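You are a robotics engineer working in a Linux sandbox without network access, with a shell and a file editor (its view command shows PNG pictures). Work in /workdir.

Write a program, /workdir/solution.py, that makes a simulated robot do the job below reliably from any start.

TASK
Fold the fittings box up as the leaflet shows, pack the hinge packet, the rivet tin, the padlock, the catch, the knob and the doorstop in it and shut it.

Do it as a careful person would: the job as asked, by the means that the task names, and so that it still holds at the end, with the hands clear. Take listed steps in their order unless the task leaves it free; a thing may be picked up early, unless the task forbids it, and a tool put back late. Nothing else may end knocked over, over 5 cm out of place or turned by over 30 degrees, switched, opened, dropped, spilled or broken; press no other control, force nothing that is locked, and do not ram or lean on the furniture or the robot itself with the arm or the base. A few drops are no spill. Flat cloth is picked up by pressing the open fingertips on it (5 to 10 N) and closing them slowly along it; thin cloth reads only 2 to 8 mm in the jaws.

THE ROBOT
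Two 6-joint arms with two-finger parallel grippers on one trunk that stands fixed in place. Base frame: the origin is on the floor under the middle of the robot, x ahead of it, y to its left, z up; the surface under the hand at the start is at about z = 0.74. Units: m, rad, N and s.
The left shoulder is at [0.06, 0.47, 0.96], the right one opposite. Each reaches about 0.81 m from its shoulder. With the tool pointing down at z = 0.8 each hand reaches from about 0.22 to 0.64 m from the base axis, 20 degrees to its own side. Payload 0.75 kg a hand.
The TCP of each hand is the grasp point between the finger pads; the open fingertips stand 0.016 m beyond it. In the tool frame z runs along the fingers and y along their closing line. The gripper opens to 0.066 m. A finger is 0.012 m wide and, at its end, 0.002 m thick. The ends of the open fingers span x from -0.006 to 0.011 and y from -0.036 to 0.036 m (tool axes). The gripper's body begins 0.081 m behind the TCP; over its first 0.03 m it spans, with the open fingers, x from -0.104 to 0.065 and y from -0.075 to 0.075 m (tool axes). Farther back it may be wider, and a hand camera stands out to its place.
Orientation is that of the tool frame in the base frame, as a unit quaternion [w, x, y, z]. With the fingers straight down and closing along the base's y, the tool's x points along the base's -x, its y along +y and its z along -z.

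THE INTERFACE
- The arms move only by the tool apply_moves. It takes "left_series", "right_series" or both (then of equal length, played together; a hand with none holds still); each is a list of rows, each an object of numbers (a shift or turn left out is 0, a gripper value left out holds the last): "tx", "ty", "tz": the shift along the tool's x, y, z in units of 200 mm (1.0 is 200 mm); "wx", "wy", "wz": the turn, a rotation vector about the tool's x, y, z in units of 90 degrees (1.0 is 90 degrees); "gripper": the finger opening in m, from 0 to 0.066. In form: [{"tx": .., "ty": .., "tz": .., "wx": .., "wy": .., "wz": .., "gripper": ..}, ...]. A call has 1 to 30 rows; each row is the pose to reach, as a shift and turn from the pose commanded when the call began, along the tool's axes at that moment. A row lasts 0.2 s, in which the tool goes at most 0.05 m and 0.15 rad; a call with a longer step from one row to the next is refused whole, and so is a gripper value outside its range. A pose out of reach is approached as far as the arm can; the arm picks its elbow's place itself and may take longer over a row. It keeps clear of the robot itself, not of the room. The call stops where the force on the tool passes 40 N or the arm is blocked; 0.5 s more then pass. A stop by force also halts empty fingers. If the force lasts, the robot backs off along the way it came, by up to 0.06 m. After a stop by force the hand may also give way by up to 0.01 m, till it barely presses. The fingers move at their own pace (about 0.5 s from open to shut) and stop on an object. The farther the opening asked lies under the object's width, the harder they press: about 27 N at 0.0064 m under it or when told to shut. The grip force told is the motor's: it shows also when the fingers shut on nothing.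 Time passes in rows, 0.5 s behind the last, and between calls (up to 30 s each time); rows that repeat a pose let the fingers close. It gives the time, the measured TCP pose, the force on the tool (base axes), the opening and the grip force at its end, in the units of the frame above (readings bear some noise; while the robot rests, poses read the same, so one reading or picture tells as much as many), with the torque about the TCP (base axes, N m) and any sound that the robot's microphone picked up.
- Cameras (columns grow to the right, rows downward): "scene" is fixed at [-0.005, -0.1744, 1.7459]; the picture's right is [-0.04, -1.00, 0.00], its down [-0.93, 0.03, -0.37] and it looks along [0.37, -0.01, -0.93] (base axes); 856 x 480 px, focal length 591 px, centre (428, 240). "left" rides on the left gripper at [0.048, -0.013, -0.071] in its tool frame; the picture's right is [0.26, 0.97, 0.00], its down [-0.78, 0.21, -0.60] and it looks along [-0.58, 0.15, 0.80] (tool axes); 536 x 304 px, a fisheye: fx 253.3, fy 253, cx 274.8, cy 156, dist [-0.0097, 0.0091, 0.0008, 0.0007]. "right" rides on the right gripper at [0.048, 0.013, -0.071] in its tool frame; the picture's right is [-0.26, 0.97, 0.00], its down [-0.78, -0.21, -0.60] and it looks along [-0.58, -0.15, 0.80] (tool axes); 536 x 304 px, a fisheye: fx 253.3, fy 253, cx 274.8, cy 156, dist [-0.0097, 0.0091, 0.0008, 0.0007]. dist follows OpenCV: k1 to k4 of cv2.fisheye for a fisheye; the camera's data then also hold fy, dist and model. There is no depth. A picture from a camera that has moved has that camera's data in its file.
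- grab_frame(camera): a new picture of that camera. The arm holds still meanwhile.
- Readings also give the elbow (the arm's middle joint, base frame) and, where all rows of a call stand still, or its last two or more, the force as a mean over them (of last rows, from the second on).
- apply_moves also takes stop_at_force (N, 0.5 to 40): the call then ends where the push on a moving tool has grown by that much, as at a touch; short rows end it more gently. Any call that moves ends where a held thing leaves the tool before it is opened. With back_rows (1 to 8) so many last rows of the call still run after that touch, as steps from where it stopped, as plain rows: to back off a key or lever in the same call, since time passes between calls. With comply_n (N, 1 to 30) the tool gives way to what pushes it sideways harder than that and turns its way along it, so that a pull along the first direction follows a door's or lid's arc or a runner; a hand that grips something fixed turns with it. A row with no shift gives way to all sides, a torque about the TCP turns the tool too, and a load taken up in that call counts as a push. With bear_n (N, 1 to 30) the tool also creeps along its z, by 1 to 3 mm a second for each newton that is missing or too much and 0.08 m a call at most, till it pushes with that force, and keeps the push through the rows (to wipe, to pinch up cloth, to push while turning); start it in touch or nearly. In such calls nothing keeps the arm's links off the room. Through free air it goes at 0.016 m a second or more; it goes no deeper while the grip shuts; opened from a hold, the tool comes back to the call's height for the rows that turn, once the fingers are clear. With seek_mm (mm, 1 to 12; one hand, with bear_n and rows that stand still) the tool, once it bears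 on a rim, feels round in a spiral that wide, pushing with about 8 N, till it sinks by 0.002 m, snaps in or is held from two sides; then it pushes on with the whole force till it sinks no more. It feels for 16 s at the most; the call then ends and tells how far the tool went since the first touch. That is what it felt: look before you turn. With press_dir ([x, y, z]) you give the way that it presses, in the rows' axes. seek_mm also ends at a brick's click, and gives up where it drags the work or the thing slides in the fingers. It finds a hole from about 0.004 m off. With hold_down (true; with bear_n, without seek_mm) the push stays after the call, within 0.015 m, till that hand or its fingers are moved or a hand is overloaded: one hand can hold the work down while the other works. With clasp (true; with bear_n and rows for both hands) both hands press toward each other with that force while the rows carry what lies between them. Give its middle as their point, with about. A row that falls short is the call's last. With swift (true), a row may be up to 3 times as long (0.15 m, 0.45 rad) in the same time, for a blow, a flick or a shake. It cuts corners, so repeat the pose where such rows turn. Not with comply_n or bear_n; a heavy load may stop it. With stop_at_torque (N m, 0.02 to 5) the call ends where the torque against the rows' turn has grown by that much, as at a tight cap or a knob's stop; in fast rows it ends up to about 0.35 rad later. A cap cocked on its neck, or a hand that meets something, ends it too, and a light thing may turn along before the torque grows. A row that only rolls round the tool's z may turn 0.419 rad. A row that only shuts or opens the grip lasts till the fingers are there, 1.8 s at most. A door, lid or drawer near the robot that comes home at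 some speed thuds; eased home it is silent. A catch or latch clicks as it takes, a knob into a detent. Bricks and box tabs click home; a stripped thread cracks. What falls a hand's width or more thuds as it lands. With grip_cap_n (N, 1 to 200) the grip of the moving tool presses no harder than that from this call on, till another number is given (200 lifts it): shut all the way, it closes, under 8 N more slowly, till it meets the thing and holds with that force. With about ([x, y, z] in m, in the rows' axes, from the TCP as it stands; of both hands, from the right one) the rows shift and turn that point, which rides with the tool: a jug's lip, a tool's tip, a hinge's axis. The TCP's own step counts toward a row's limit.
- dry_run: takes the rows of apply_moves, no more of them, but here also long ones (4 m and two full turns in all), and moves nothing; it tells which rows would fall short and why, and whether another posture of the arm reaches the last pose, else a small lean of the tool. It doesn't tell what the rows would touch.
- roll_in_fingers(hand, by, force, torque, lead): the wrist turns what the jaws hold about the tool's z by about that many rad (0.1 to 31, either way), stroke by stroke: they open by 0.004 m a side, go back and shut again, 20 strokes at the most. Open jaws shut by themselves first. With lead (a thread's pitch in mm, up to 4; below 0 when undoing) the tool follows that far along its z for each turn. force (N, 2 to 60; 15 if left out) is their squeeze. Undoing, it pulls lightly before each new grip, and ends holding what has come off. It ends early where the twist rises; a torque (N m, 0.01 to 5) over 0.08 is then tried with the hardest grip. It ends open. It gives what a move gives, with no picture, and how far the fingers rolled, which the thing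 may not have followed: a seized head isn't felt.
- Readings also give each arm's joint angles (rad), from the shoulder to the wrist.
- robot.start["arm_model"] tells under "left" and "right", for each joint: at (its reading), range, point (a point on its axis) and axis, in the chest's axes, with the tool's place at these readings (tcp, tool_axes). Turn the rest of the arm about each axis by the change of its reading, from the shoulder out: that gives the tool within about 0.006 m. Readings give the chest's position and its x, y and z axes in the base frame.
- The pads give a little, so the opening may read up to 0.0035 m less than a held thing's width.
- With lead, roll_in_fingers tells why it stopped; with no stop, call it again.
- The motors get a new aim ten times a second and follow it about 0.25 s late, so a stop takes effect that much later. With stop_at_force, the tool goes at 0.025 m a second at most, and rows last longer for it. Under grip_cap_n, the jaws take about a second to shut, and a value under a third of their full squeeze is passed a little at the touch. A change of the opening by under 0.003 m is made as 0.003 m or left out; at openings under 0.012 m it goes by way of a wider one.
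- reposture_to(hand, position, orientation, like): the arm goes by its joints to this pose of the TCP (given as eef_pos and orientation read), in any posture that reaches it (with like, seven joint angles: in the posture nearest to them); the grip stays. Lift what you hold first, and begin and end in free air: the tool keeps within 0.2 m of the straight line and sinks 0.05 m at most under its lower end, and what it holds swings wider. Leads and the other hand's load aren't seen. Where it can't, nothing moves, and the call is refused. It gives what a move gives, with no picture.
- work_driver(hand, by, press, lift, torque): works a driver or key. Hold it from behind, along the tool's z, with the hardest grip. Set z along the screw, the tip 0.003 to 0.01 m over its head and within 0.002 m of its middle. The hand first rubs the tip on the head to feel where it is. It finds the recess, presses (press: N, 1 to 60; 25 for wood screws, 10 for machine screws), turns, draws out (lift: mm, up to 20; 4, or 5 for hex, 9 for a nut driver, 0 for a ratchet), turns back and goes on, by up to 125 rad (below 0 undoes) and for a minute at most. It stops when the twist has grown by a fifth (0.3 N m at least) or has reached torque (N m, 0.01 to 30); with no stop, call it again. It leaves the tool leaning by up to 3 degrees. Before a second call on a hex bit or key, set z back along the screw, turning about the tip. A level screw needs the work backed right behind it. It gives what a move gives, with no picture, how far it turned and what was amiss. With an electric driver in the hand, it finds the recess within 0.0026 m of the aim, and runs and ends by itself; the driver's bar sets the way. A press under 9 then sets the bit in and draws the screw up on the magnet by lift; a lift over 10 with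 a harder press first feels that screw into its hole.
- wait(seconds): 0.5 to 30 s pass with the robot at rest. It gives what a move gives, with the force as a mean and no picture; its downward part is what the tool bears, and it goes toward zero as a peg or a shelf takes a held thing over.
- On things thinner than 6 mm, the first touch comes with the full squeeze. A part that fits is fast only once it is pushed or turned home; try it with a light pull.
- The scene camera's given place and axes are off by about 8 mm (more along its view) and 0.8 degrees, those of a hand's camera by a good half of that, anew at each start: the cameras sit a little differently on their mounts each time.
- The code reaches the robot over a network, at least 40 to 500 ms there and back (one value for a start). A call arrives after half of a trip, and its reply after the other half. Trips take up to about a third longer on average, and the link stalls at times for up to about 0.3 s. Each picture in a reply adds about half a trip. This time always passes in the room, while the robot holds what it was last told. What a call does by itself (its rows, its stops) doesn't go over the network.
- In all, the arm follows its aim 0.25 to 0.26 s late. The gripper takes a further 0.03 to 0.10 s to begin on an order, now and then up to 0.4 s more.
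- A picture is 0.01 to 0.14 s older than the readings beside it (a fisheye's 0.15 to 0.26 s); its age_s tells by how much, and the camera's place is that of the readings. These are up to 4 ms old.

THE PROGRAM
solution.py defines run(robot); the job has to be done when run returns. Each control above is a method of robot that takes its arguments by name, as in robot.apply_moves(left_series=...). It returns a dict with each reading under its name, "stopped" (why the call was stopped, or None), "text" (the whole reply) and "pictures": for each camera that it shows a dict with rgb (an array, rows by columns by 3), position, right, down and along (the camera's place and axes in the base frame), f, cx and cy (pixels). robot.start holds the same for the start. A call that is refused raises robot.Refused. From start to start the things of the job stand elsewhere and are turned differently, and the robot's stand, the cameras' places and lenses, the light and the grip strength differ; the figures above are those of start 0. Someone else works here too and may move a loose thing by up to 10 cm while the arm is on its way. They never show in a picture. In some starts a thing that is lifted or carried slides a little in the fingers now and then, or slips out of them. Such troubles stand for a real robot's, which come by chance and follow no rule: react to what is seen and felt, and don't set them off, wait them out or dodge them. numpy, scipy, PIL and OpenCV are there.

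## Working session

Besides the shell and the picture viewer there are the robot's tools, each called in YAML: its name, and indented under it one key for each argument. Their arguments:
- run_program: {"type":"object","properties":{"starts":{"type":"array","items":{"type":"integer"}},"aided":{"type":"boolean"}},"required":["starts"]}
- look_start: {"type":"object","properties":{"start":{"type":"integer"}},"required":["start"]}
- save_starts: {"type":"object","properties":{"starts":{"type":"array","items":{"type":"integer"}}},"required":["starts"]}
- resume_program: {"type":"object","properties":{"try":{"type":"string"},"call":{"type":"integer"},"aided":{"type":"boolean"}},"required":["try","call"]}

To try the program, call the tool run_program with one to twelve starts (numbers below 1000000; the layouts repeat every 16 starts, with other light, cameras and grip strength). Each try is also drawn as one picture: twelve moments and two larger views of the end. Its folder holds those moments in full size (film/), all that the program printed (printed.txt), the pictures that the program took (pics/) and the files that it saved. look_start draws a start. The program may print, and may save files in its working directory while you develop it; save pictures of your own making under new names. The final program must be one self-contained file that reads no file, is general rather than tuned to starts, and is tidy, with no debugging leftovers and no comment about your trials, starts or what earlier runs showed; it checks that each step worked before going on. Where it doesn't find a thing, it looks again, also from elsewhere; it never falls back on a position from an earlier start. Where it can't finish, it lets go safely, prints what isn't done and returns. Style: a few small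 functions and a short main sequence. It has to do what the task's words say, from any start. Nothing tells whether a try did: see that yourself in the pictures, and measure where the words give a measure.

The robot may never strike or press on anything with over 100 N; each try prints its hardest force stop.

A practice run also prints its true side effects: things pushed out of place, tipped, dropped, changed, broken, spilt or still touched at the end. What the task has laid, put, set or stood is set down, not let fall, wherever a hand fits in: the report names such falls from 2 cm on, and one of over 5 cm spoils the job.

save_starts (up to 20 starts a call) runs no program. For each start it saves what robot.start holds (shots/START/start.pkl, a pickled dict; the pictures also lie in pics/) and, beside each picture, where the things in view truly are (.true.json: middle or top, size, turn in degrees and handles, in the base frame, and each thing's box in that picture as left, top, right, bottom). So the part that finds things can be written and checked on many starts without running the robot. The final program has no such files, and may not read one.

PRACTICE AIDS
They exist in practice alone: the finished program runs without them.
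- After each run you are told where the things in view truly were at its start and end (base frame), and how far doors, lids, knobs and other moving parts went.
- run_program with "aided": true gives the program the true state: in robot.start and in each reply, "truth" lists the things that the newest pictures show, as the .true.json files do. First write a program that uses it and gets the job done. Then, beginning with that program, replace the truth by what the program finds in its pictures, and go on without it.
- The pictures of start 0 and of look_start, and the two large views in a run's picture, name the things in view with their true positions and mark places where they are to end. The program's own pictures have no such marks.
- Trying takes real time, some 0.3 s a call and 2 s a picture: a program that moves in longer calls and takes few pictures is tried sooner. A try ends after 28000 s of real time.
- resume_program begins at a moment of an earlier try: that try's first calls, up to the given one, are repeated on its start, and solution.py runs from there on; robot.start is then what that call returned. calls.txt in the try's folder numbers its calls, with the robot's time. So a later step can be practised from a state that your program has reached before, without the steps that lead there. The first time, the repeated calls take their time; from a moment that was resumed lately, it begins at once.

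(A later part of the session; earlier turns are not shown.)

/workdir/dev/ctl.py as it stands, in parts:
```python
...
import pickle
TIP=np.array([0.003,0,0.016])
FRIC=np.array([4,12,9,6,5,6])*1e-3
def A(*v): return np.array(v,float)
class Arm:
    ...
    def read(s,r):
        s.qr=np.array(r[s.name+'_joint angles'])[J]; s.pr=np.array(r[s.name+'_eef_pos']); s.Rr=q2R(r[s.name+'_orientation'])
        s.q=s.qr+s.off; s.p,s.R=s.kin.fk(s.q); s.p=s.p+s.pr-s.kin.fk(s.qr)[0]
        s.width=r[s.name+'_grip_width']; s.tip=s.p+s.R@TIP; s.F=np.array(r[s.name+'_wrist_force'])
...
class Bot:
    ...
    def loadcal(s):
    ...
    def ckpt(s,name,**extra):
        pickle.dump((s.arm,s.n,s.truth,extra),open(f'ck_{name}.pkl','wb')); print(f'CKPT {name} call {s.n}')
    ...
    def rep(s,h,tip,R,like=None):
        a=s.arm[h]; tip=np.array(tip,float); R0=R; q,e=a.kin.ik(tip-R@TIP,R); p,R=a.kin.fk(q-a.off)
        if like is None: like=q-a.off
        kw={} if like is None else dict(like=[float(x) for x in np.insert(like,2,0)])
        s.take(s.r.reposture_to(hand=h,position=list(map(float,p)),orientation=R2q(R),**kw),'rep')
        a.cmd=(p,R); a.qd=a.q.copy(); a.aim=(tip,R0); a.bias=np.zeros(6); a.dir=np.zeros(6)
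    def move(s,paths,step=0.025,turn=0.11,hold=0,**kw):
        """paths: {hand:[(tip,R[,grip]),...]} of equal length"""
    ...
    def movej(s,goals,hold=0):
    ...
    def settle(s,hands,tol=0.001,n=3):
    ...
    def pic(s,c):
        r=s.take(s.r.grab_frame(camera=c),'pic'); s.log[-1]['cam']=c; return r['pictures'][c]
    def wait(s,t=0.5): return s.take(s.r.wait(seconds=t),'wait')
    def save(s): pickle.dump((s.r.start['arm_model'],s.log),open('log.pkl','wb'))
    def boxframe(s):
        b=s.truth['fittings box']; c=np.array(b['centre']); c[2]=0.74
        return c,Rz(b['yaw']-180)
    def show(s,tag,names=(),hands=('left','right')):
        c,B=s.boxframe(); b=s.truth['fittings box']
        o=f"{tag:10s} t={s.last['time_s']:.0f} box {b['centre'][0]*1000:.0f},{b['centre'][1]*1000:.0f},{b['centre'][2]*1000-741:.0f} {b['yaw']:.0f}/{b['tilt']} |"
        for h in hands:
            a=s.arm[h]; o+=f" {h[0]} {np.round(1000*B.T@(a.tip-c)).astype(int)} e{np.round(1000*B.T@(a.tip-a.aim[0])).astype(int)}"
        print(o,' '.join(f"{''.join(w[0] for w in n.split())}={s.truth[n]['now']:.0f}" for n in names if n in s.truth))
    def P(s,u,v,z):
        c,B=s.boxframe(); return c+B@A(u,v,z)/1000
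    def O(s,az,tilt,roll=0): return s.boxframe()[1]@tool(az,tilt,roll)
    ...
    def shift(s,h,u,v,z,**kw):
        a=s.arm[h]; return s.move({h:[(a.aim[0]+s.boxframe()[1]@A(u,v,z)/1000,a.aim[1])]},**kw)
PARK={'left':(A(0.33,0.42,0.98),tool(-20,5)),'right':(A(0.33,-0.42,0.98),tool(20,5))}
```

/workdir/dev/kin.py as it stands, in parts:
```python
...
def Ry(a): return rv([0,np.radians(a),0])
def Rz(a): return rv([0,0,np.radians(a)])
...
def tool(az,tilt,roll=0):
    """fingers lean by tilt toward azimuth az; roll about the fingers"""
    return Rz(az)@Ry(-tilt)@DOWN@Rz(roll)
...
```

run_program:
  starts: [3]
  aided: true

```text
start 3: the program crashed; ended at 40 s after 37 calls; force stops 1, the hardest at 40 N; side effects: order box is still touched; picture: runs/012_start3/film.png
truly, at the start (base frame, m): fittings box middle [0.431, 0.046, 0.741], turned 175.0 degrees; hinge packet middle [0.342, -0.304, 0.75], turned -164.0 degrees; fittings box inside top [0.431, 0.045, 0.743], turned 175.0 degrees; rivet tin middle [0.45, -0.361, 0.75], turned 37.0 degrees; padlock middle [0.686, -0.288, 0.748], turned 63.0 degrees; catch middle [0.304, 0.286, 0.748], turned -53.0 degrees; knob middle [0.542, 0.375, 0.752], turned 35.0 degrees; doorstop middle [0.468, 0.294, 0.751], turned -63.0 degrees; fittings box right front ear middle [0.318, 0.157, 0.741], turned to -0.0 degrees (shut 90.0, open 0.0); fittings box inner wall middle [0.445, 0.203, 0.741], turned to -0.0 degrees (shut 90.0, open 0.0); fittings box wall top middle [0.442, 0.174, 0.741], turned to -0.0 degrees (shut 90.0, open 0.0); fittings box front wall middle [0.44, 0.146, 0.741], turned to -0.0 degrees (shut 90.0, open 0.0); fittings box right lid wing middle [0.302, -0.14, 0.741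], turned to 0.0 degrees (shut 90.0, open 0.0); fittings box lid middle [0.413, -0.147, 0.741], turned to 0.0 degrees (shut 90.0, open 0.0); fittings box right back ear middle [0.3, -0.041, 0.741], turned to 0.0 degrees (shut 90.0, open 0.0); fittings box right side middle [0.309, 0.058, 0.741], turned to 0.0 degrees (shut 90.0, open 0.0)
truly, at the end (base frame, m): fittings box middle [0.434, 0.045, 0.741], turned 178.0 degrees; hinge packet middle [0.342, -0.304, 0.75], turned -164.0 degrees; fittings box inside top [0.434, 0.043, 0.743], turned 178.0 degrees; rivet tin middle [0.45, -0.361, 0.75], turned 37.0 degrees; padlock middle [0.686, -0.288, 0.748], turned 63.0 degrees; catch middle [0.305, 0.286, 0.748], turned -54.0 degrees; knob middle [0.542, 0.375, 0.752], turned 35.0 degrees; doorstop middle [0.468, 0.294, 0.751], turned -63.0 degrees; fittings box right front ear middle [0.315, 0.149, 0.742], turned to 0.0 degrees (shut 90.0, open 0.0); fittings box right side middle [0.312, 0.049, 0.742], turned to 0.2 degrees (shut 90.0, open 0.0); fittings box right back ear middle [0.309, -0.051, 0.742], turned to 0.0 degrees (shut 90.0, open 0.0); fittings box wall top middle [0.438, 0.173, 0.742], turned to 0.0 degrees (shut 90.0, open 0.0); fittings box front wall middle [0.437, 0.144, 0.742], turned to 0.1 degrees (shut 90.0, open 0.0); fittings box back wall middle [0.431, -0.055, 0.741], turned to 0.0 degrees (shut 90.0, open 0.0); fittings box inner wall middle [0.439, 0.202, 0.742], turned to -0.0 degrees (shut 90.0, open 0.0); fittings box right lid wing middle [0.316, -0.149, 0.742], turned to 0.0 degrees (shut 90.0, open 0.0)
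truly, parts that move: fittings box right front ear turns from 90 (shut) to 0 (open) degrees: -0 at the start, -0 to 13 on the way, 0 at the end; fittings box inner wall turns from 90 (shut) to 0 (open) degrees: -0 at the start, -0 to -0 on the way, -0 at the end; fittings box wall top turns from 90 (shut) to 0 (open) degrees: -0 at the start, -0 to -0 on the way, 0 at the end; fittings box front wall turns from 90 (shut) to 0 (open) degrees: -0 at the start, -0 to 0.1 on the way, 0.1 at the end; fittings box right lid wing turns from 90 (shut) to 0 (open) degrees: 0 at the start, 0 to 0 on the way, 0 at the end; fittings box lid turns from 90 (shut) to 0 (open) degrees: 0 at the start, 0 to 0 on the way, -0 at the end; fittings box right back ear turns from 90 (shut) to 0 (open) degrees: 0 at the start, 0 to 0 on the way, 0 at the end; fittings box right side turns from 90 (shut) to 0 (open) degrees: 0 at the start, 0 to 0.2 on the way, 0.2 at the end
t=15 box 431,46,0 175/0 | l [-135  364  235] e[-2  0 -5] r [-78  -9   5] e[-3  1  3] 
lean 58 [-1.    0.09 -0.  ]
hover    [-117.2  134.6    5.8] [ 0.3  0.8 -6.5] ear -0.0 side 0.0 inner -0.0 [0.431, 0.047, 0.741] 175.0
down     [-115.6  133.1    1.9] [-4.3  1.4 12.5] ear -0.0 side 0.0 inner -0.0 [0.431, 0.047, 0.741] 175.0
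in       [-113.9  130.7    1.3] [-5.3  8.2 11.2] ear -0.0 side 0.0 inner -0.0 [0.431, 0.047, 0.741] 175.0
in       [-114.3  129.9    1.3] [-7.7 16.6 15. ] ear 0.1 side 0.0 inner -0.0 [0.432, 0.047, 0.741] 175.0
up       [-115.2  129.5    2.4] [  6.5   2.6 -10.4] ear 1.0 side 0.0 inner -0.0 [0.432, 0.047, 0.741] 175.0
in       [-113.4  130.8    3.1] [-3.1 10.2  0.1] ear 1.6 side 0.2 inner -0.0 [0.435, 0.043, 0.741] 177.0
up       [-114.7  128.4   15. ] [  6.4  -0.7 -10.9] ear 13.0 side 0.2 inner -0.0 [0.434, 0.044, 0.741] 178.0
out      [-117.5  165.4   26.8] [ 6.4 -4.  -8.7] ear 0.0 side 0.2 inner -0.0 [0.434, 0.044, 0.741] 178.0
lean 40 [-1.    0.03 -0.  ]
hover    [-119.5  135.     3.5] [-5.1  3.5  3.2] ear 0.0 side 0.2 inner -0.0 [0.434, 0.044, 0.741] 178.0
down     [-119.3  134.8    1.2] [-8.1  8.8 15.5] ear 0.0 side 0.2 inner -0.0 [0.434, 0.044, 0.741] 178.0
in       [-118.9  133.2    1.2] [-15.   20.6  25.1] ear 0.0 side 0.2 inner -0.0 [0.434, 0.045, 0.741] 178.0
   !! stops so far: 1, the hardest at 40 N
   !! stopped in row 2 (left hand): the force on the tool passed its limit at 40 N (the readings are from after the stop); the commanded pose is now the measured one
Traceback (most recent call last):
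  File "solution.py", line 14, in run
    b.shift('left',0,-6,0,step=0.003); st('in'); b.pic('left')
    ~~~~~~~^^^^^^^^^^^^^^^^^^^^^^^^^^
  File "/workdir/dev/ctl.py", line 146, in shift
    a=s.arm[h]; return s.move({h:[(a.aim[0]+s.boxframe()[1]@A(u,v,z)/1000,a.aim[1])]},**kw)
                       ~~~~~~^^^^^^^^^^^^^^^^^^^^^^^^^^^^^^^^^^^^^^^^^^^^^^^^^^^^^^^^^^^^^^
  File "/workdir/dev/ctl.py", line 77, in move
    return s.play(seq,**kw)
           ~~~~~~^^^^^^^^^^
  File "/workdir/dev/ctl.py", line 101, in play
    if r['stopped'] or 'out of reach' in r['text']: s.save(); raise RuntimeError('stopped')
                                                              ^^^^^^^^^^^^^^^^^^^^^^^^^^^^^
RuntimeError: stopped
```

```bash
cd /workdir && python3 dev/zoom.py 012 "1:" 6 0.2
```

```text
(no output)
```

View /workdir/tmp/a.png

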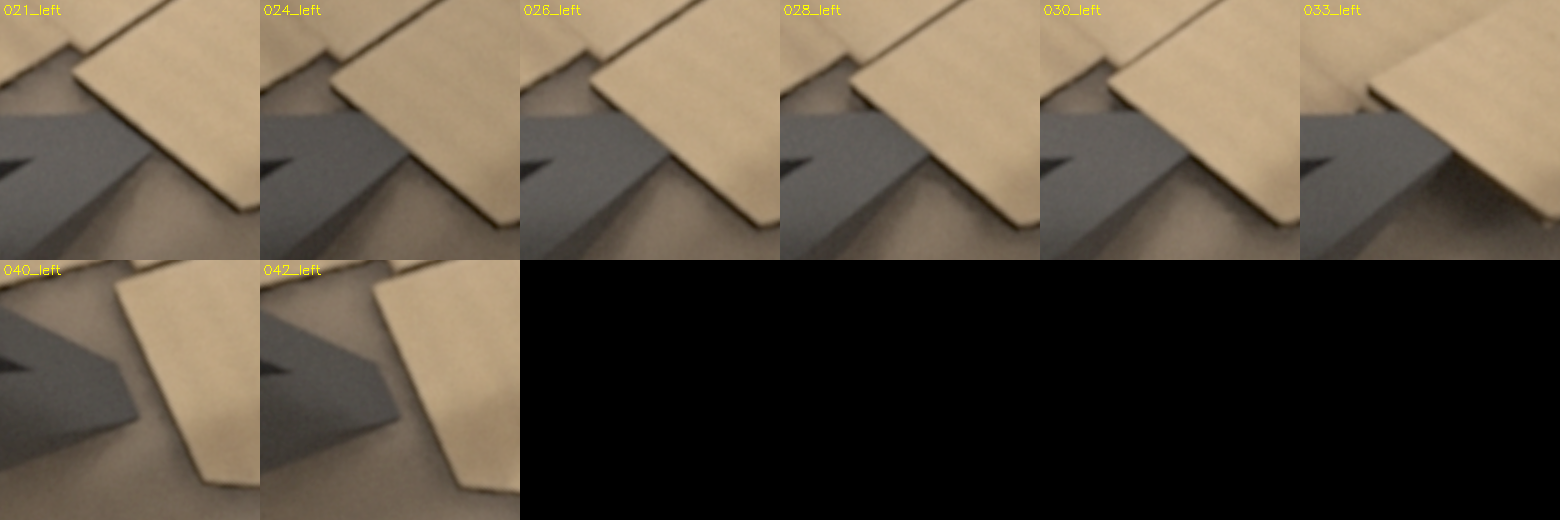

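```bash
cd /workdir && cat >> dev/ctl.py <<'EOF'
def corner(R,w,side):
    """lowest corner of a finger's tip, from the middle of the tips"""
    return R@A(-0.0045*np.sign(R[2,0]),side*w/2,0)
def at(pt,R,w,side): return (pt-corner(R,w,side),R,w)
def cpos(b,h,side):
    a=b.arm[h]; c,B=b.boxframe(); return np.round(1000*B.T@(a.tip+corner(a.R,a.width,side)-c),1)
def tr(b,*names):
    t=b.truth['fittings box']
    return ' '.join(f"{''.join(w[0] for w in n.split())}={b.truth[n]['now']:.0f}" for n in names if n in b.truth)+f" box {t['centre'][0]*1000:.0f},{t['centre'][1]*1000:.0f},{t['yaw']:.0f}/{t['tilt']}"
EOF
cat > solution.py <<'EOF'
import sys; sys.path.insert(0,'/workdir/dev')
from ctl import *
def run(robot):
    b=Bot(robot); b.loadcal()
    for h in PARK: b.rep(h,*PARK[h])
    b.pic('scene')
    R=b.O(90,35,0); b.movej({'right':at(b.P(10,-40,50),R,0.066,0)}); b.move({'right':[at(b.P(10,-40,7),R,0.066,0)]}); b.settle(['right']); b.shift('right',0,-4,-9,step=0.003); b.show('held'); print(b.R.F)
    R=b.boxframe()[1]@Ry(-7)@tool(-90,30,0); side=-np.sign(R[0,1])
    def st(tag): print(f'{tag:8s}',cpos(b,'left',side),b.L.F,tr(b,'right side','right front ear'))
    def arc(th,r,w): return at(b.P(-96.4-r*np.cos(np.radians(th))-1*np.sin(np.radians(th)),30,1.5+r*np.sin(np.radians(th))-1*np.cos(np.radians(th))),R,w,side)
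    b.movej({'left':at(b.P(-154,30,30),R,0.066,side)}); b.move({'left':[at(b.P(-153,30,3),R,0.066,side)]},step=0.01); b.settle(['left']); st('hover')
    b.shift('left',0,0,-4,step=0.002); st('down'); b.pic('left')
    b.move({'left':[b.L.aim+(0.046,)]},hold=2); st('in'); b.pic('left')
    for th in(10,20,30,45):
        b.move({'left':[arc(th,46,0.046)]},step=0.006); st(th); b.pic('left')
    b.shift('left',-20,0,0); st('off'); b.pic('left'); b.wait(3); st('wait')
    b.ckpt('a')
    b.save()
EOF
```

```text
(no output)
```

run_program:
  starts: [3]
  aided: true

```text
start 3: the program crashed; ended at 26 s after 19 calls; force stops 0; side effects: order box is still touched; picture: runs/013_start3/film.png
truly, at the start (base frame, m): fittings box middle [0.431, 0.046, 0.741], turned 175.0 degrees; hinge packet middle [0.342, -0.304, 0.75], turned -164.0 degrees; fittings box inside top [0.431, 0.045, 0.743], turned 175.0 degrees; rivet tin middle [0.45, -0.361, 0.75], turned 37.0 degrees; padlock middle [0.686, -0.288, 0.748], turned 63.0 degrees; catch middle [0.304, 0.286, 0.748], turned -53.0 degrees; knob middle [0.542, 0.375, 0.752], turned 35.0 degrees; doorstop middle [0.468, 0.294, 0.751], turned -63.0 degrees; fittings box right front ear middle [0.318, 0.157, 0.741], turned to -0.0 degrees (shut 90.0, open 0.0); fittings box inner wall middle [0.445, 0.203, 0.741], turned to -0.0 degrees (shut 90.0, open 0.0); fittings box wall top middle [0.442, 0.174, 0.741], turned to -0.0 degrees (shut 90.0, open 0.0); fittings box front wall middle [0.44, 0.146, 0.741], turned to -0.0 degrees (shut 90.0, open 0.0); fittings box right lid wing middle [0.302, -0.14, 0.741], turned to 0.0 degrees (shut 90.0, open 0.0); fittings box lid middle [0.413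, -0.147, 0.741], turned to 0.0 degrees (shut 90.0, open 0.0); fittings box right back ear middle [0.3, -0.041, 0.741], turned to 0.0 degrees (shut 90.0, open 0.0); fittings box right side middle [0.309, 0.058, 0.741], turned to 0.0 degrees (shut 90.0, open 0.0)
truly, at the end (base frame, m): fittings box middle [0.436, 0.045, 0.741], turned 174.0 degrees; hinge packet middle [0.342, -0.304, 0.75], turned -164.0 degrees; fittings box inside top [0.435, 0.043, 0.743], turned 174.0 degrees; rivet tin middle [0.45, -0.361, 0.75], turned 37.0 degrees; padlock middle [0.686, -0.288, 0.748], turned 63.0 degrees; knob middle [0.542, 0.375, 0.752], turned 35.0 degrees; doorstop middle [0.468, 0.294, 0.751], turned -63.0 degrees; fittings box right side middle [0.314, 0.058, 0.742], turned to 1.1 degrees (shut 90.0, open 0.0); fittings box back wall middle [0.425, -0.055, 0.741], turned to 0.0 degrees (shut 90.0, open 0.0); fittings box right front ear middle [0.325, 0.157, 0.742], turned to -0.0 degrees (shut 90.0, open 0.0); fittings box left side middle [0.557, 0.031, 0.742], turned to 0.1 degrees (shut 90.0, open 0.0); fittings box left back ear middle [0.546, -0.067, 0.742], turned to 0.2 degrees (shut 90.0, open 0.0); fittings box right back ear middle [0.303, -0.041, 0.742], turned to 0.1 degrees (shut 90.0, open 0.0); fittings box front wall middle [0.447, 0.144, 0.742], turned to 0.0 degrees (shut 90.0, open 0.0); fittings box lid middle [0.414, -0.148, 0.741], turned to -0.0 degrees (shut 90.0, open 0.0); fittings box wall top middle [0.45, 0.173, 0.742], turned to -0.0 degrees (shut 90.0, open 0.0)
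truly, parts that move: fittings box right front ear turns from 90 (shut) to 0 (open) degrees: -0 at the start, -0 to -0 on the way, -0 at the end; fittings box inner wall turns from 90 (shut) to 0 (open) degrees: -0 at the start, -0 to -0 on the way, -0 at the end; fittings box wall top turns from 90 (shut) to 0 (open) degrees: -0 at the start, -0 to -0 on the way, -0 at the end; fittings box front wall turns from 90 (shut) to 0 (open) degrees: -0 at the start, -0 to -0 on the way, 0 at the end; fittings box right lid wing turns from 90 (shut) to 0 (open) degrees: 0 at the start, 0 to 0 on the way, 0 at the end; fittings box lid turns from 90 (shut) to 0 (open) degrees: 0 at the start, 0 to 0 on the way, -0 at the end; fittings box right back ear turns from 90 (shut) to 0 (open) degrees: 0 at the start, 0 to 0.1 on the way, 0.1 at the end; fittings box right side turns from 90 (shut) to 0 (open) degrees: 0 at the start, 0 to 1.1 on the way, 1.1 at the end
calibration of start 3
held       t=13 box 431,47,0 175/0 | l [-135  363  235] e[-1  0 -5] r [  8 -39   5] e[-2  3  5] 
[3.4 2.5 7.1]
hover    [-152.3   30.2    4.4] [ 0.2 -0.7 -5.9] rs=0 rfe=-0 box 431,47,175/0
down     [-151.4   27.7    2.1] [-3.2  7.3  8.9] rs=0 rfe=-0 box 431,47,175/0
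in       [-150.1   25.5    2. ] [-7.3  6.9  8.5] rs=0 rfe=-0 box 435,45,174/0
Traceback (most recent call last):
  File "solution.py", line 15, in run
    b.move({'left':[arc(th,46,0.046)]},step=0.006); st(th); b.pic('left')
                                                    ~~^^^^
  File "solution.py", line 9, in st
    def st(tag): print(f'{tag:8s}',cpos(b,'left',side),b.L.F,tr(b,'right side','right front ear'))
                         ^^^^^^^^
ValueError: Unknown format code 's' for object of type 'int'
```

```bash
cd /workdir && python3 - <<'EOF'
s=open('dev/ctl.py').read()
s=s.replace("TIP=np.array([0.003,0,0.016])","TIP=np.array([0.0035,0,0.0175])")
s=s.replace("""    def boxframe(s):
        b=s.truth['fittings box']; c=np.array(b['centre']); c[2]=0.74
        return c,Rz(b['yaw']-180)
""","""    def look(s):
        b=s.truth['fittings box']; c=np.array(b['centre']); c[2]=0.74
        s.frame=c,Rz(b['yaw']-180)
    def boxframe(s): return s.frame
""")
open('dev/ctl.py','w').write(s)
EOF
cat > solution.py <<'EOF'
import sys; sys.path.insert(0,'/workdir/dev')
from ctl import *
def run(robot):
    b=Bot(robot); b.loadcal()
    for h in PARK: b.rep(h,*PARK[h])
    b.pic('scene'); b.look()
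    R=b.O(90,35,0); b.movej({'right':at(b.P(10,-25,50),R,0.066,0)}); b.move({'right':[at(b.P(10,-25,6),R,0.066,0)]}); b.settle(['right']); b.shift('right',0,-4,-12,step=0.003); b.show('held'); print(b.R.F)
    b.look()
    R=b.boxframe()[1]@Ry(-7)@tool(-90,30,0); side=-np.sign(R[0,1])
    def st(tag): print(f'{tag!s:8s}',cpos(b,'left',side),b.L.F,tr(b,'right side','right front ear'))
    def arc(th,r,w): return at(b.P(-96.4-r*np.cos(np.radians(th))-1*np.sin(np.radians(th)),40,1.5+r*np.sin(np.radians(th))-1*np.cos(np.radians(th))),R,w,side)
    b.movej({'left':at(b.P(-154,40,30),R,0.066,side)}); b.move({'left':[at(b.P(-153,40,2),R,0.066,side)]},step=0.01); b.settle(['left']); st('hover')
    b.shift('left',0,0,-4,step=0.002); st('down'); b.pic('left')
    b.move({'left':[b.L.aim+(0.042,)]},hold=2); st('in'); b.pic('left')
    for th in(10,20,30,45):
        b.move({'left':[arc(th,44,0.042)]},step=0.006); st(th); b.pic('left')
    b.shift('left',-20,0,0); st('off'); b.pic('left'); b.wait(3); st('wait')
    b.ckpt('a')
    b.save()
EOF
```

```text
(no output)
```

run_program:
  starts: [3]
  aided: true

```text
start 3: the program ran to its end; ended at 33 s after 27 calls; force stops 0; side effects: order box is still touched; picture: runs/014_start3/film.png
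truly, at the start (base frame, m): fittings box middle [0.431, 0.046, 0.741], turned 175.0 degrees; hinge packet middle [0.342, -0.304, 0.75], turned -164.0 degrees; fittings box inside top [0.431, 0.045, 0.743], turned 175.0 degrees; rivet tin middle [0.45, -0.361, 0.75], turned 37.0 degrees; padlock middle [0.686, -0.288, 0.748], turned 63.0 degrees; catch middle [0.304, 0.286, 0.748], turned -53.0 degrees; knob middle [0.542, 0.375, 0.752], turned 35.0 degrees; doorstop middle [0.468, 0.294, 0.751], turned -63.0 degrees; fittings box right front ear middle [0.318, 0.157, 0.741], turned to -0.0 degrees (shut 90.0, open 0.0); fittings box inner wall middle [0.445, 0.203, 0.741], turned to -0.0 degrees (shut 90.0, open 0.0); fittings box wall top middle [0.442, 0.174, 0.741], turned to -0.0 degrees (shut 90.0, open 0.0); fittings box front wall middle [0.44, 0.146, 0.741], turned to -0.0 degrees (shut 90.0, open 0.0); fittings box right lid wing middle [0.302, -0.14, 0.741], turned to 0.0 degrees (shut 90.0, open 0.0); fittings box lid middle [0.413, -0.147, 0.741], turned to 0.0 degrees (shut 90.0, open 0.0); fittings box right back ear middle [0.3, -0.041, 0.741], turned to 0.0 degrees (shut 90.0, open 0.0); fittings box right side middle [0.309, 0.058, 0.741], turned to 0.0 degrees (shut 90.0, open 0.0)
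truly, at the end (base frame, m): fittings box middle [0.436, 0.043, 0.741], turned 174.0 degrees; hinge packet middle [0.342, -0.304, 0.75], turned -164.0 degrees; fittings box inside top [0.436, 0.042, 0.743], turned 174.0 degrees; rivet tin middle [0.45, -0.361, 0.75], turned 37.0 degrees; padlock middle [0.686, -0.288, 0.748], turned 63.0 degrees; knob middle [0.542, 0.375, 0.752], turned 35.0 degrees; doorstop middle [0.468, 0.294, 0.751], turned -63.0 degrees; fittings box right side middle [0.315, 0.056, 0.742], turned to 1.1 degrees (shut 90.0, open 0.0); fittings box back wall middle [0.426, -0.056, 0.741], turned to 0.0 degrees (shut 90.0, open 0.0); fittings box right front ear middle [0.326, 0.156, 0.742], turned to 0.0 degrees (shut 90.0, open 0.0); fittings box left side middle [0.558, 0.03, 0.742], turned to 0.0 degrees (shut 90.0, open 0.0); fittings box left back ear middle [0.547, -0.069, 0.742], turned to 0.1 degrees (shut 90.0, open 0.0); fittings box front wall middle [0.447, 0.142, 0.742], turned to 0.0 degrees (shut 90.0, open 0.0); fittings box right back ear middle [0.305, -0.042, 0.742], turned to 0.2 degrees (shut 90.0, open 0.0); fittings box wall top middle [0.45, 0.171, 0.742], turned to -0.0 degrees (shut 90.0, open 0.0); fittings box lid middle [0.416, -0.15, 0.742], turned to -0.0 degrees (shut 90.0, open 0.0)
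truly, parts that move: fittings box right front ear turns from 90 (shut) to 0 (open) degrees: -0 at the start, -0 to -0 on the way, 0 at the end; fittings box inner wall turns from 90 (shut) to 0 (open) degrees: -0 at the start, -0 to -0 on the way, -0 at the end; fittings box wall top turns from 90 (shut) to 0 (open) degrees: -0 at the start, -0 to -0 on the way, -0 at the end; fittings box front wall turns from 90 (shut) to 0 (open) degrees: -0 at the start, -0 to -0 on the way, 0 at the end; fittings box right lid wing turns from 90 (shut) to 0 (open) degrees: 0 at the start, 0 to 0 on the way, 0 at the end; fittings box lid turns from 90 (shut) to 0 (open) degrees: 0 at the start, 0 to 0 on the way, -0 at the end; fittings box right back ear turns from 90 (shut) to 0 (open) degrees: 0 at the start, 0 to 0.2 on the way, 0.2 at the end; fittings box right side turns from 90 (shut) to 0 (open) degrees: 0 at the start, 0 to 1.1 on the way, 1.1 at the end
calibration of start 3
held       t=13 box 431,46,0 175/0 | l [-135  364  235] e[-2  0 -5] r [  9 -23   4] e[-1  3  7] 
[0.7 0.5 7. ]
hover    [-152.3   39.6    2.6] [ 1.  -2.5 -6. ] rs=0 rfe=-0 box 431,46,175/0
down     [-150.6   39.7    0.3] [-5.5  5.7  8.8] rs=0 rfe=-0 box 431,46,175/0
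in       [-142.3   37.5    0.4] [-4.3  3.8  6.1] rs=0 rfe=0 box 436,43,174/0
10       [-137.6   40.2    8.3] [ 0.2 -0.6 -6.9] rs=1 rfe=0 box 436,43,174/0
20       [-137.3   40.7   16.2] [-0.3 -1.3 -7.2] rs=1 rfe=0 box 436,43,174/0
30       [-134.3   41.2   22.6] [ 0.1 -0.6 -6.5] rs=1 rfe=0 box 436,43,174/0
45       [-127.6   41.1   32.3] [-1.3 -0.1 -7.3] rs=1 rfe=0 box 436,43,174/0
off      [-149.9   40.9   31.7] [ 7.  -6.8 -6.4] rs=1 rfe=0 box 436,43,174/0
wait     [-150.2   41.3   31.9] [ 7.1 -6.4 -5.8] rs=1 rfe=0 box 436,43,174/0
CKPT a call 27
```

```bash
cd /workdir && python3 - <<'EOF'
import pickle,numpy as np
np.set_printoptions(suppress=True,linewidth=200)
am,log=pickle.load(open('runs/014_start3/log.pkl','rb'))
for l in log[5:22]:
    if l['tag']=='pic': continue
    d=l['right']; e=l['left']; print(l['tag'][:4],np.round(d['p']*1000,1),d['F'],d['M'],np.round(1000*(d['qc']-d['q'])),round(d['w']*1000,1),'|',np.round(e['p']*1000,1),e['F'],round(e['w']*1000,1),l['truth']['fittings box']['centre'][:2])
EOF
python3 dev/zoom.py 014 "1:5" 4 0.25
```

```text
move [436.5  19.1 765.5] [-8.4 -9.8  5.7] [-0.2, 0.16, 0.22] [ 32. -16.  -4. -64. -41.  65.] 66.0 | [330.2 419.5 992.4] [ 6.9 -2.1  1.8] 66.0 [0.431, 0.046]
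sett [440.8  12.8 762.6] [1.8 1.1 2.6] [0.04, -0.08, -0.04] [ 31. -20.  14. -61. -37.  59.] 66.0 | [330.2 419.5 992.4] [ 5.5 -1.7  0.5] 66.0 [0.431, 0.046]
sett [437.5  16.9 763.4] [11.8 11.  -6.9] [-0.19, 0.23, 0.21] [ 37. -46.  12. -67. -44.  66.] 66.0 | [330.1 419.5 992.4] [ 5.3 -1.2  1.6] 66.0 [0.431, 0.046]
sett [437.9  15.1 762.5] [13.2 11.  -8.3] [-0.13, 0.33, 0.17] [ 35. -48.  12. -55. -42.  55.] 66.0 | [330.1 419.5 992.4] [ 5.3 -2.2  1.1] 66.0 [0.431, 0.046]
move [437.5  15.3 760.3] [0.7 0.5 7. ] [-0.14, 0.35, 0.19] [ 27. -10.  12. -61. -50.  58.] 66.0 | [330.2 419.3 992.3] [ 5.3 -1.6  0.3] 66.0 [0.431, 0.046]
move [437.6  15.2 760.1] [ 0.  -0.8  7.9] [-0.1, 0.42, 0.2] [ 29. -12.  10. -66. -48.  58.] 66.0 | [311.4  98.  795.1] [-3.6  4.5  4.5] 66.0 [0.431, 0.046]
move [437.6  15.2 760.1] [-0.8 -0.6  8.3] [-0.06, 0.38, 0.25] [ 29. -12.  10. -68. -48.  58.] 66.0 | [311.5  96.8 764.9] [-4.8  4.9  5.6] 66.0 [0.431, 0.046]
sett [437.6  15.2 760.1] [-1.5 -0.3  8.5] [-0.05, 0.39, 0.2] [ 29. -12.  10. -68. -48.  58.] 66.0 | [313.2  97.9 765.6] [ 1.  -2.5 -6. ] 66.0 [0.431, 0.046]
move [437.7  15.2 760. ] [-0.9 -0.7  8.3] [-0.07, 0.46, 0.15] [ 29. -12.  10. -68. -48.  58.] 66.0 | [314.8  97.9 763.4] [-5.5  5.7  8.8] 66.0 [0.431, 0.046]
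move [442.   12.1 760.2] [-0.1 -0.9  6.2] [-0.08, 0.47, 0.17] [ 36. -10.  10. -68. -46.  56.] 66.0 | [311.3  96.1 762. ] [-4.3  3.8  6.1] 42.3 [0.436, 0.043]
move [442.   12.1 760.2] [-0.7 -1.3  8.5] [-0.08, 0.38, 0.11] [ 36. -12.  10. -68. -46.  56.] 66.0 | [316.   98.4 769.8] [ 0.2 -0.6 -6.9] 42.0 [0.436, 0.043]
move [442.   12.1 760.1] [-0.2 -1.3  7.1] [-0.04, 0.37, 0.1] [ 36. -12.  10. -68. -46.  56.] 66.0 | [316.4  98.8 777.7] [-0.3 -1.3 -7.2] 42.0 [0.436, 0.043]
move [442.   12.1 760.1] [ 0.5 -0.7  7. ] [-0.02, 0.37, 0.07] [ 36. -12.  10. -68. -46.  56.] 66.0 | [319.4  99.  784.1] [ 0.1 -0.6 -6.5] 42.0 [0.436, 0.043]
```

View /workdir/tmp/a.png

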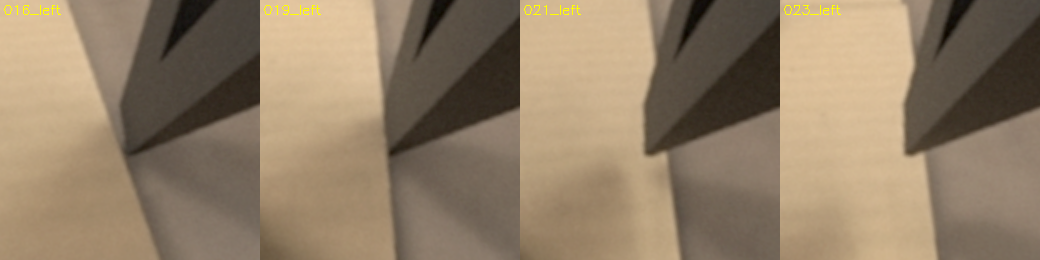

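```bash
cd /workdir && cat > solution.py <<'EOF'
import sys; sys.path.insert(0,'/workdir/dev')
from ctl import *
def run(robot):
    b=Bot(robot); b.loadcal()
    for h in PARK: b.rep(h,*PARK[h])
    b.pic('scene'); b.look()
    def st(tag):
        a=b.R; print(f'{tag!s:8s}',cpos(b,'right',0),np.round(1000*(a.aim[0]-a.tip)),a.F,b.last['right_moment'],np.round(1000*(a.qc-a.qr)),tr(b))
    for pt,roll in((b.P(-170,-60,0),0),(b.P(0,0,3),0)):
        R=tool(55,30,roll); b.movej({'right':at(pt+A(0,0,0.05),R,0,0)}); b.move({'right':[at(pt+A(0,0,0.003),R,0,0)]}); st('hover')
        for i in range(4): b.move({'right':[(b.R.aim[0]+A(-0.001,-0.001,-0.004),R)]}); st('down')
        p0=b.R.aim[0]; t=Rz(55)[:,1]
        for d in(10,20,30,40,60,30,0,-20,-40,-60,0):
            b.move({'right':[(p0+t*d/1000,R)]}); st(d)
        b.move({'right':[at(pt+A(0,0,0.05),R,0,0)]})
    b.save()
EOF
```

```text
(no output)
```

run_program:
  starts: [3]
  aided: true

```text
start 3: the program crashed; ended at 10 s after 5 calls; force stops 0; side effects: none; picture: runs/015_start3/film.png
truly, at the start (base frame, m): fittings box middle [0.431, 0.046, 0.741], turned 175.0 degrees; hinge packet middle [0.342, -0.304, 0.75], turned -164.0 degrees; fittings box inside top [0.431, 0.045, 0.743], turned 175.0 degrees; rivet tin middle [0.45, -0.361, 0.75], turned 37.0 degrees; padlock middle [0.686, -0.288, 0.748], turned 63.0 degrees; catch middle [0.304, 0.286, 0.748], turned -53.0 degrees; knob middle [0.542, 0.375, 0.752], turned 35.0 degrees; doorstop middle [0.468, 0.294, 0.751], turned -63.0 degrees; fittings box right front ear middle [0.318, 0.157, 0.741], turned to -0.0 degrees (shut 90.0, open 0.0); fittings box inner wall middle [0.445, 0.203, 0.741], turned to -0.0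 degrees (shut 90.0, open 0.0); fittings box wall top middle [0.442, 0.174, 0.741], turned to -0.0 degrees (shut 90.0, open 0.0); fittings box front wall middle [0.44, 0.146, 0.741], turned to -0.0 degrees (shut 90.0, open 0.0); fittings box right lid wing middle [0.302, -0.14, 0.741], turned to 0.0 degrees (shut 90.0, open 0.0); fittings box lid middle [0.413, -0.147, 0.741], turned to 0.0 degrees (shut 90.0, open 0.0); fittings box right back ear middle [0.3, -0.041, 0.741], turned to 0.0 degrees (shut 90.0, open 0.0); fittings box right side middle [0.309, 0.058, 0.741], turned to 0.0 degrees (shut 90.0, open 0.0)
truly, at the end (base frame, m): fittings box middle [0.431, 0.046, 0.741], turned 175.0 degrees; hinge packet middle [0.342, -0.304, 0.75], turned -164.0 degrees; fittings box inside top [0.431, 0.045, 0.743], turned 175.0 degrees; rivet tin middle [0.45, -0.361, 0.75], turned 37.0 degrees; padlock middle [0.686, -0.288, 0.748], turned 63.0 degrees; catch middle [0.304, 0.286, 0.748], turned -53.0 degrees; knob middle [0.542, 0.375, 0.752], turned 35.0 degrees; doorstop middle [0.468, 0.294, 0.751], turned -63.0 degrees; fittings box right back ear middle [0.3, -0.041, 0.741], turned to 0.0 degrees (shut 90.0, open 0.0); fittings box right side middle [0.309, 0.058, 0.741], turned to 0.0 degrees (shut 90.0, open 0.0); fittings box right lid wing middle [0.302, -0.14, 0.741], turned to 0.0 degrees (shut 90.0, open 0.0); fittings box right front ear middle [0.318, 0.157, 0.741], turned to -0.0 degrees (shut 90.0, open 0.0); fittings box back wall middle [0.422, -0.053, 0.741], turned to -0.0 degrees (shut 90.0, open 0.0); fittings box lid middle [0.413, -0.147, 0.741], turned to 0.0 degrees (shut 90.0, open 0.0); blue hose tail middle [0.363, 0.475, 0.773],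 turned -90.0 degrees; fittings box front wall middle [0.44, 0.146, 0.741], turned to -0.0 degrees (shut 90.0, open 0.0)
truly, parts that move: fittings box right front ear turns from 90 (shut) to 0 (open) degrees: -0 at the start, -0 to -0 on the way, -0 at the end; fittings box inner wall turns from 90 (shut) to 0 (open) degrees: -0 at the start, -0 to -0 on the way, -0 at the end; fittings box wall top turns from 90 (shut) to 0 (open) degrees: -0 at the start, -0 to -0 on the way, -0 at the end; fittings box front wall turns from 90 (shut) to 0 (open) degrees: -0 at the start, -0 to -0 on the way, -0 at the end; fittings box right lid wing turns from 90 (shut) to 0 (open) degrees: 0 at the start, 0 to 0 on the way, 0 at the end; fittings box lid turns from 90 (shut) to 0 (open) degrees: 0 at the start, 0 to 0 on the way, 0 at the end; fittings box right back ear turns from 90 (shut) to 0 (open) degrees: 0 at the start, 0 to 0 on the way, 0 at the end; fittings box right side turns from 90 (shut) to 0 (open) degrees: 0 at the start, 0 to 0 on the way, 0 at the end
calibration of start 3
   !! right hand out of reach, approached as far as the arm can: row 1 (row 1: the arm would meet the robot's body; short by 0.004 m and 0.0 rad)
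Traceback (most recent call last):
  File "solution.py", line 10, in run
    R=tool(55,30,roll); b.movej({'right':at(pt+A(0,0,0.05),R,0,0)}); b.move({'right':[at(pt+A(0,0,0.003),R,0,0)]}); st('hover')
                                                                     ~~~~~~^^^^^^^^^^^^^^^^^^^^^^^^^^^^^^^^^^^^^^^
  File "/workdir/dev/ctl.py", line 77, in move
    return s.play(seq,**kw)
           ~~~~~~^^^^^^^^^^
  File "/workdir/dev/ctl.py", line 101, in play
    if r['stopped'] or 'out of reach' in r['text']: s.save(); raise RuntimeError('stopped')
                                                              ^^^^^^^^^^^^^^^^^^^^^^^^^^^^^
RuntimeError: stopped
```

```bash
cd /workdir && python3 - <<'EOF'
s=open('solution.py').read()
s=s.replace("for pt,roll in((b.P(-170,-60,0),0),(b.P(0,0,3),0)):","for pt,az in((A(0.56,-0.25,0.74),24),(b.P(0,0,3),55)):").replace("R=tool(55,30,roll)","R=tool(az,30,0)").replace("Rz(55)","Rz(az)")
open('solution.py','w').write(s)
EOF
```

```text
(no output)
```

run_program:
  starts: [3]
  aided: true

```text
start 3: the program ran to its end; ended at 42 s after 39 calls; force stops 0; side effects: none; picture: runs/016_start3/film.png
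truly, at the start (base frame, m): fittings box middle [0.431, 0.046, 0.741], turned 175.0 degrees; hinge packet middle [0.342, -0.304, 0.75], turned -164.0 degrees; fittings box inside top [0.431, 0.045, 0.743], turned 175.0 degrees; rivet tin middle [0.45, -0.361, 0.75], turned 37.0 degrees; padlock middle [0.686, -0.288, 0.748], turned 63.0 degrees; catch middle [0.304, 0.286, 0.748], turned -53.0 degrees; knob middle [0.542, 0.375, 0.752], turned 35.0 degrees; doorstop middle [0.468, 0.294, 0.751], turned -63.0 degrees; fittings box right front ear middle [0.318, 0.157, 0.741], turned to -0.0 degrees (shut 90.0, open 0.0); fittings box inner wall middle [0.445, 0.203, 0.741], turned to -0.0 degrees (shut 90.0, open 0.0); fittings box wall top middle [0.442, 0.174, 0.741], turned to -0.0 degrees (shut 90.0, open 0.0); fittings box front wall middle [0.44, 0.146, 0.741], turned to -0.0 degrees (shut 90.0, open 0.0); fittings box right lid wing middle [0.302, -0.14, 0.741], turned to 0.0 degrees (shut 90.0, open 0.0); fittings box lid middle [0.413, -0.147, 0.741], turned to 0.0 degrees (shut 90.0, open 0.0); fittings box right back ear middle [0.3, -0.041, 0.741], turned to 0.0 degrees (shut 90.0, open 0.0); fittings box right side middle [0.309, 0.058, 0.741], turned to 0.0 degrees (shut 90.0, open 0.0)
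truly, at the end (base frame, m): fittings box middle [0.419, 0.061, 0.741], turned 175.0 degrees; hinge packet middle [0.342, -0.304, 0.75], turned -164.0 degrees; fittings box inside top [0.419, 0.059, 0.743], turned 175.0 degrees; rivet tin middle [0.45, -0.361, 0.75], turned 37.0 degrees; padlock middle [0.686, -0.288, 0.748], turned 63.0 degrees; catch middle [0.304, 0.286, 0.748], turned -53.0 degrees; knob middle [0.542, 0.375, 0.752], turned 35.0 degrees; doorstop middle [0.468, 0.294, 0.751], turned -63.0 degrees; fittings box back wall middle [0.411, -0.039, 0.742], turned to 0.0 degrees (shut 90.0, open 0.0); fittings box left side middle [0.541, 0.051, 0.742], turned to 0.2 degrees (shut 90.0, open 0.0); fittings box front wall middle [0.427, 0.16, 0.741], turned to -0.0 degrees (shut 90.0, open 0.0); fittings box right side middle [0.297, 0.071, 0.742], turned to 0.3 degrees (shut 90.0, open 0.0); fittings box left back ear middle [0.532, -0.048, 0.742], turned to 0.3 degrees (shut 90.0, open 0.0); fittings box wall top middle [0.43, 0.189, 0.742], turned to 0.0 degrees (shut 90.0, open 0.0); fittings box right back ear middle [0.289, -0.028, 0.742], turned to 0.3 degrees (shut 90.0, open 0.0); fittings box left front ear middle [0.549, 0.15, 0.742], turned to -0.0 degrees (shut 90.0, open 0.0)
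truly, parts that move: fittings box right front ear turns from 90 (shut) to 0 (open) degrees: -0 at the start, -0 to 0.1 on the way, 0.1 at the end; fittings box inner wall turns from 90 (shut) to 0 (open) degrees: -0 at the start, -0 to -0 on the way, -0 at the end; fittings box wall top turns from 90 (shut) to 0 (open) degrees: -0 at the start, -0 to -0 on the way, 0 at the end; fittings box front wall turns from 90 (shut) to 0 (open) degrees: -0 at the start, -0 to 0.1 on the way, -0 at the end; fittings box right lid wing turns from 90 (shut) to 0 (open) degrees: 0 at the start, 0 to 0 on the way, 0 at the end; fittings box lid turns from 90 (shut) to 0 (open) degrees: 0 at the start, 0 to 0 on the way, 0 at the end; fittings box right back ear turns from 90 (shut) to 0 (open) degrees: 0 at the start, 0 to 0.3 on the way, 0.3 at the end; fittings box right side turns from 90 (shut) to 0 (open) degrees: 0 at the start, 0 to 0.3 on the way, 0.3 at the end
   6.  42.]  box 431,46,175/0
-40      [ 166.6 -305.6   -3. ] [  2. -18. -10.] [-17.1  -2.2  13.6] [-0.01, -0.06, 0.01] [-35.   4.  -9.   2.  -4.  -7.]  box 431,46,175/0
-60      [ 167.4 -306.1   -3. ] [  9. -35. -10.] [-19.2   1.9  16.9] [0.09, 0.09, -0.03] [-68.  14. -17. -15.   2.  -1.]  box 431,46,175/0
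0        [ 166.7 -304.9   -2.8] [-14.  18. -10.] [12.7  0.3 -0.4] [-0.18, 0.1, -0.08] [ 45. -15.   8.  -4.   1.   8.]  box 431,46,175/0
hover    [-4.5  2.7  8.2] [ 4. -3. -2.] [ -7.9 -11.7   4.9] [-0.29, 0.18, -0.04] [ -4.  -8.  -7.   9. -17. -10.]  box 431,46,175/0
down     [-4.8  2.   3.7] [ 4. -3. -2.] [1.3 2.5 4.5] [-0.28, 0.19, -0.04] [-4. -8.  5.  8. -9. -9.]  box 431,46,175/0
down     [-4.9  1.6  1.2] [ 3. -4. -3.] [2.2 2.3 6.3] [-0.25, 0.26, -0.06] [-3. -8.  6.  8. -8. -7.]  box 431,47,175/0
down     [-4.2  2.7  1.2] [ 1. -6. -7.] [3.1 4.2 9.5] [-0.36, 0.31, -0.07] [ -5.  -5.  11.  12.  -5. -11.]  box 432,47,175/0
down     [-4.1  2.9  1.1] [ -0.  -7. -11.] [ 0.1  2.7 11.8] [-0.23, 0.11, -0.01] [-2.  1. 10.  2. -2. -2.]  box 432,48,175/0
10       [-4.1  3.   1.2] [ -8.  -2. -11.] [ 4.   2.7 11.5] [-0.38, 0.28, -0.07] [13.  1. 10.  2. -3.  4.]  box 432,48,175/0
20       [-4.1  3.5  1.2] [-17.   4. -11.] [ 1.9 -3.5 11.4] [0.01, -0.01, -0.04] [26.  2.  8.  8. -1.  3.]  box 432,48,175/0
30       [-4.5  3.6  1.2] [-24.   9. -11.] [ -1.8 -13.5  11.9] [0.28, -0.2, 0.01] [40.  3. -0. 12.  2. -4.]  box 431,48,175/0
40       [-15.   10.7   1.5] [-23.   7. -12.] [ 2.2 -6.3 12.5] [-0.28, -0.13, -0.2] [38.  3. -8. 12.  8. -4.]  box 423,55,175/0
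60       [-39.2  24.9   1.9] [-16.   2. -12.] [ -4.4 -14.5  11.8] [0.41, -0.4, -0.04] [ 25.   1.  -5.  14.   3. -10.]  box 406,69,176/0
30       [-39.3  23.5   1.5] [  9. -14. -12.] [ 4.4 16.5  0.8] [-0.31, 0.14, 0.01] [-26. -23.  14.  -6.  -4.   7.]  box 406,68,176/0
0        [-8.7  5.3  1.5] [  4. -10. -12.] [ 4.7 11.1 -0.3] [-0.17, 0.08, -0.02] [-17. -21.  10.  -2.  -3.  -1.]  box 422,58,175/0
-20      [ 17.8 -11.4   1.3] [ -4.  -3. -11.] [-6.  -9.6  3.6] [0.26, -0.22, 0.09] [  3. -10.  -9. -11.   2.  14.]  box 428,54,175/0
-40      [ 23.7 -12.2   0.9] [  6. -13. -11.] [-10.8 -10.9  10.6] [0.21, -0.13, -0.04] [-23.   1.  -3.   6.   0. -11.]  box 432,54,175/0
-60      [ 38.5 -20.6   1. ] [  9. -15. -11.] [-9.8 -7.9  5.6] [-0.01, -0.15, -0.04] [-27.   3.  -9.  -3.   6.   0.]  box 444,48,174/0
0        [ 7.5 -4.1  1.3] [-11.   1. -11.] [8.2 8.2 3.5] [-0.24, 0.0, -0.06] [ 17. -21.  12.   9.  -5.  -7.]  box 421,61,175/0
```

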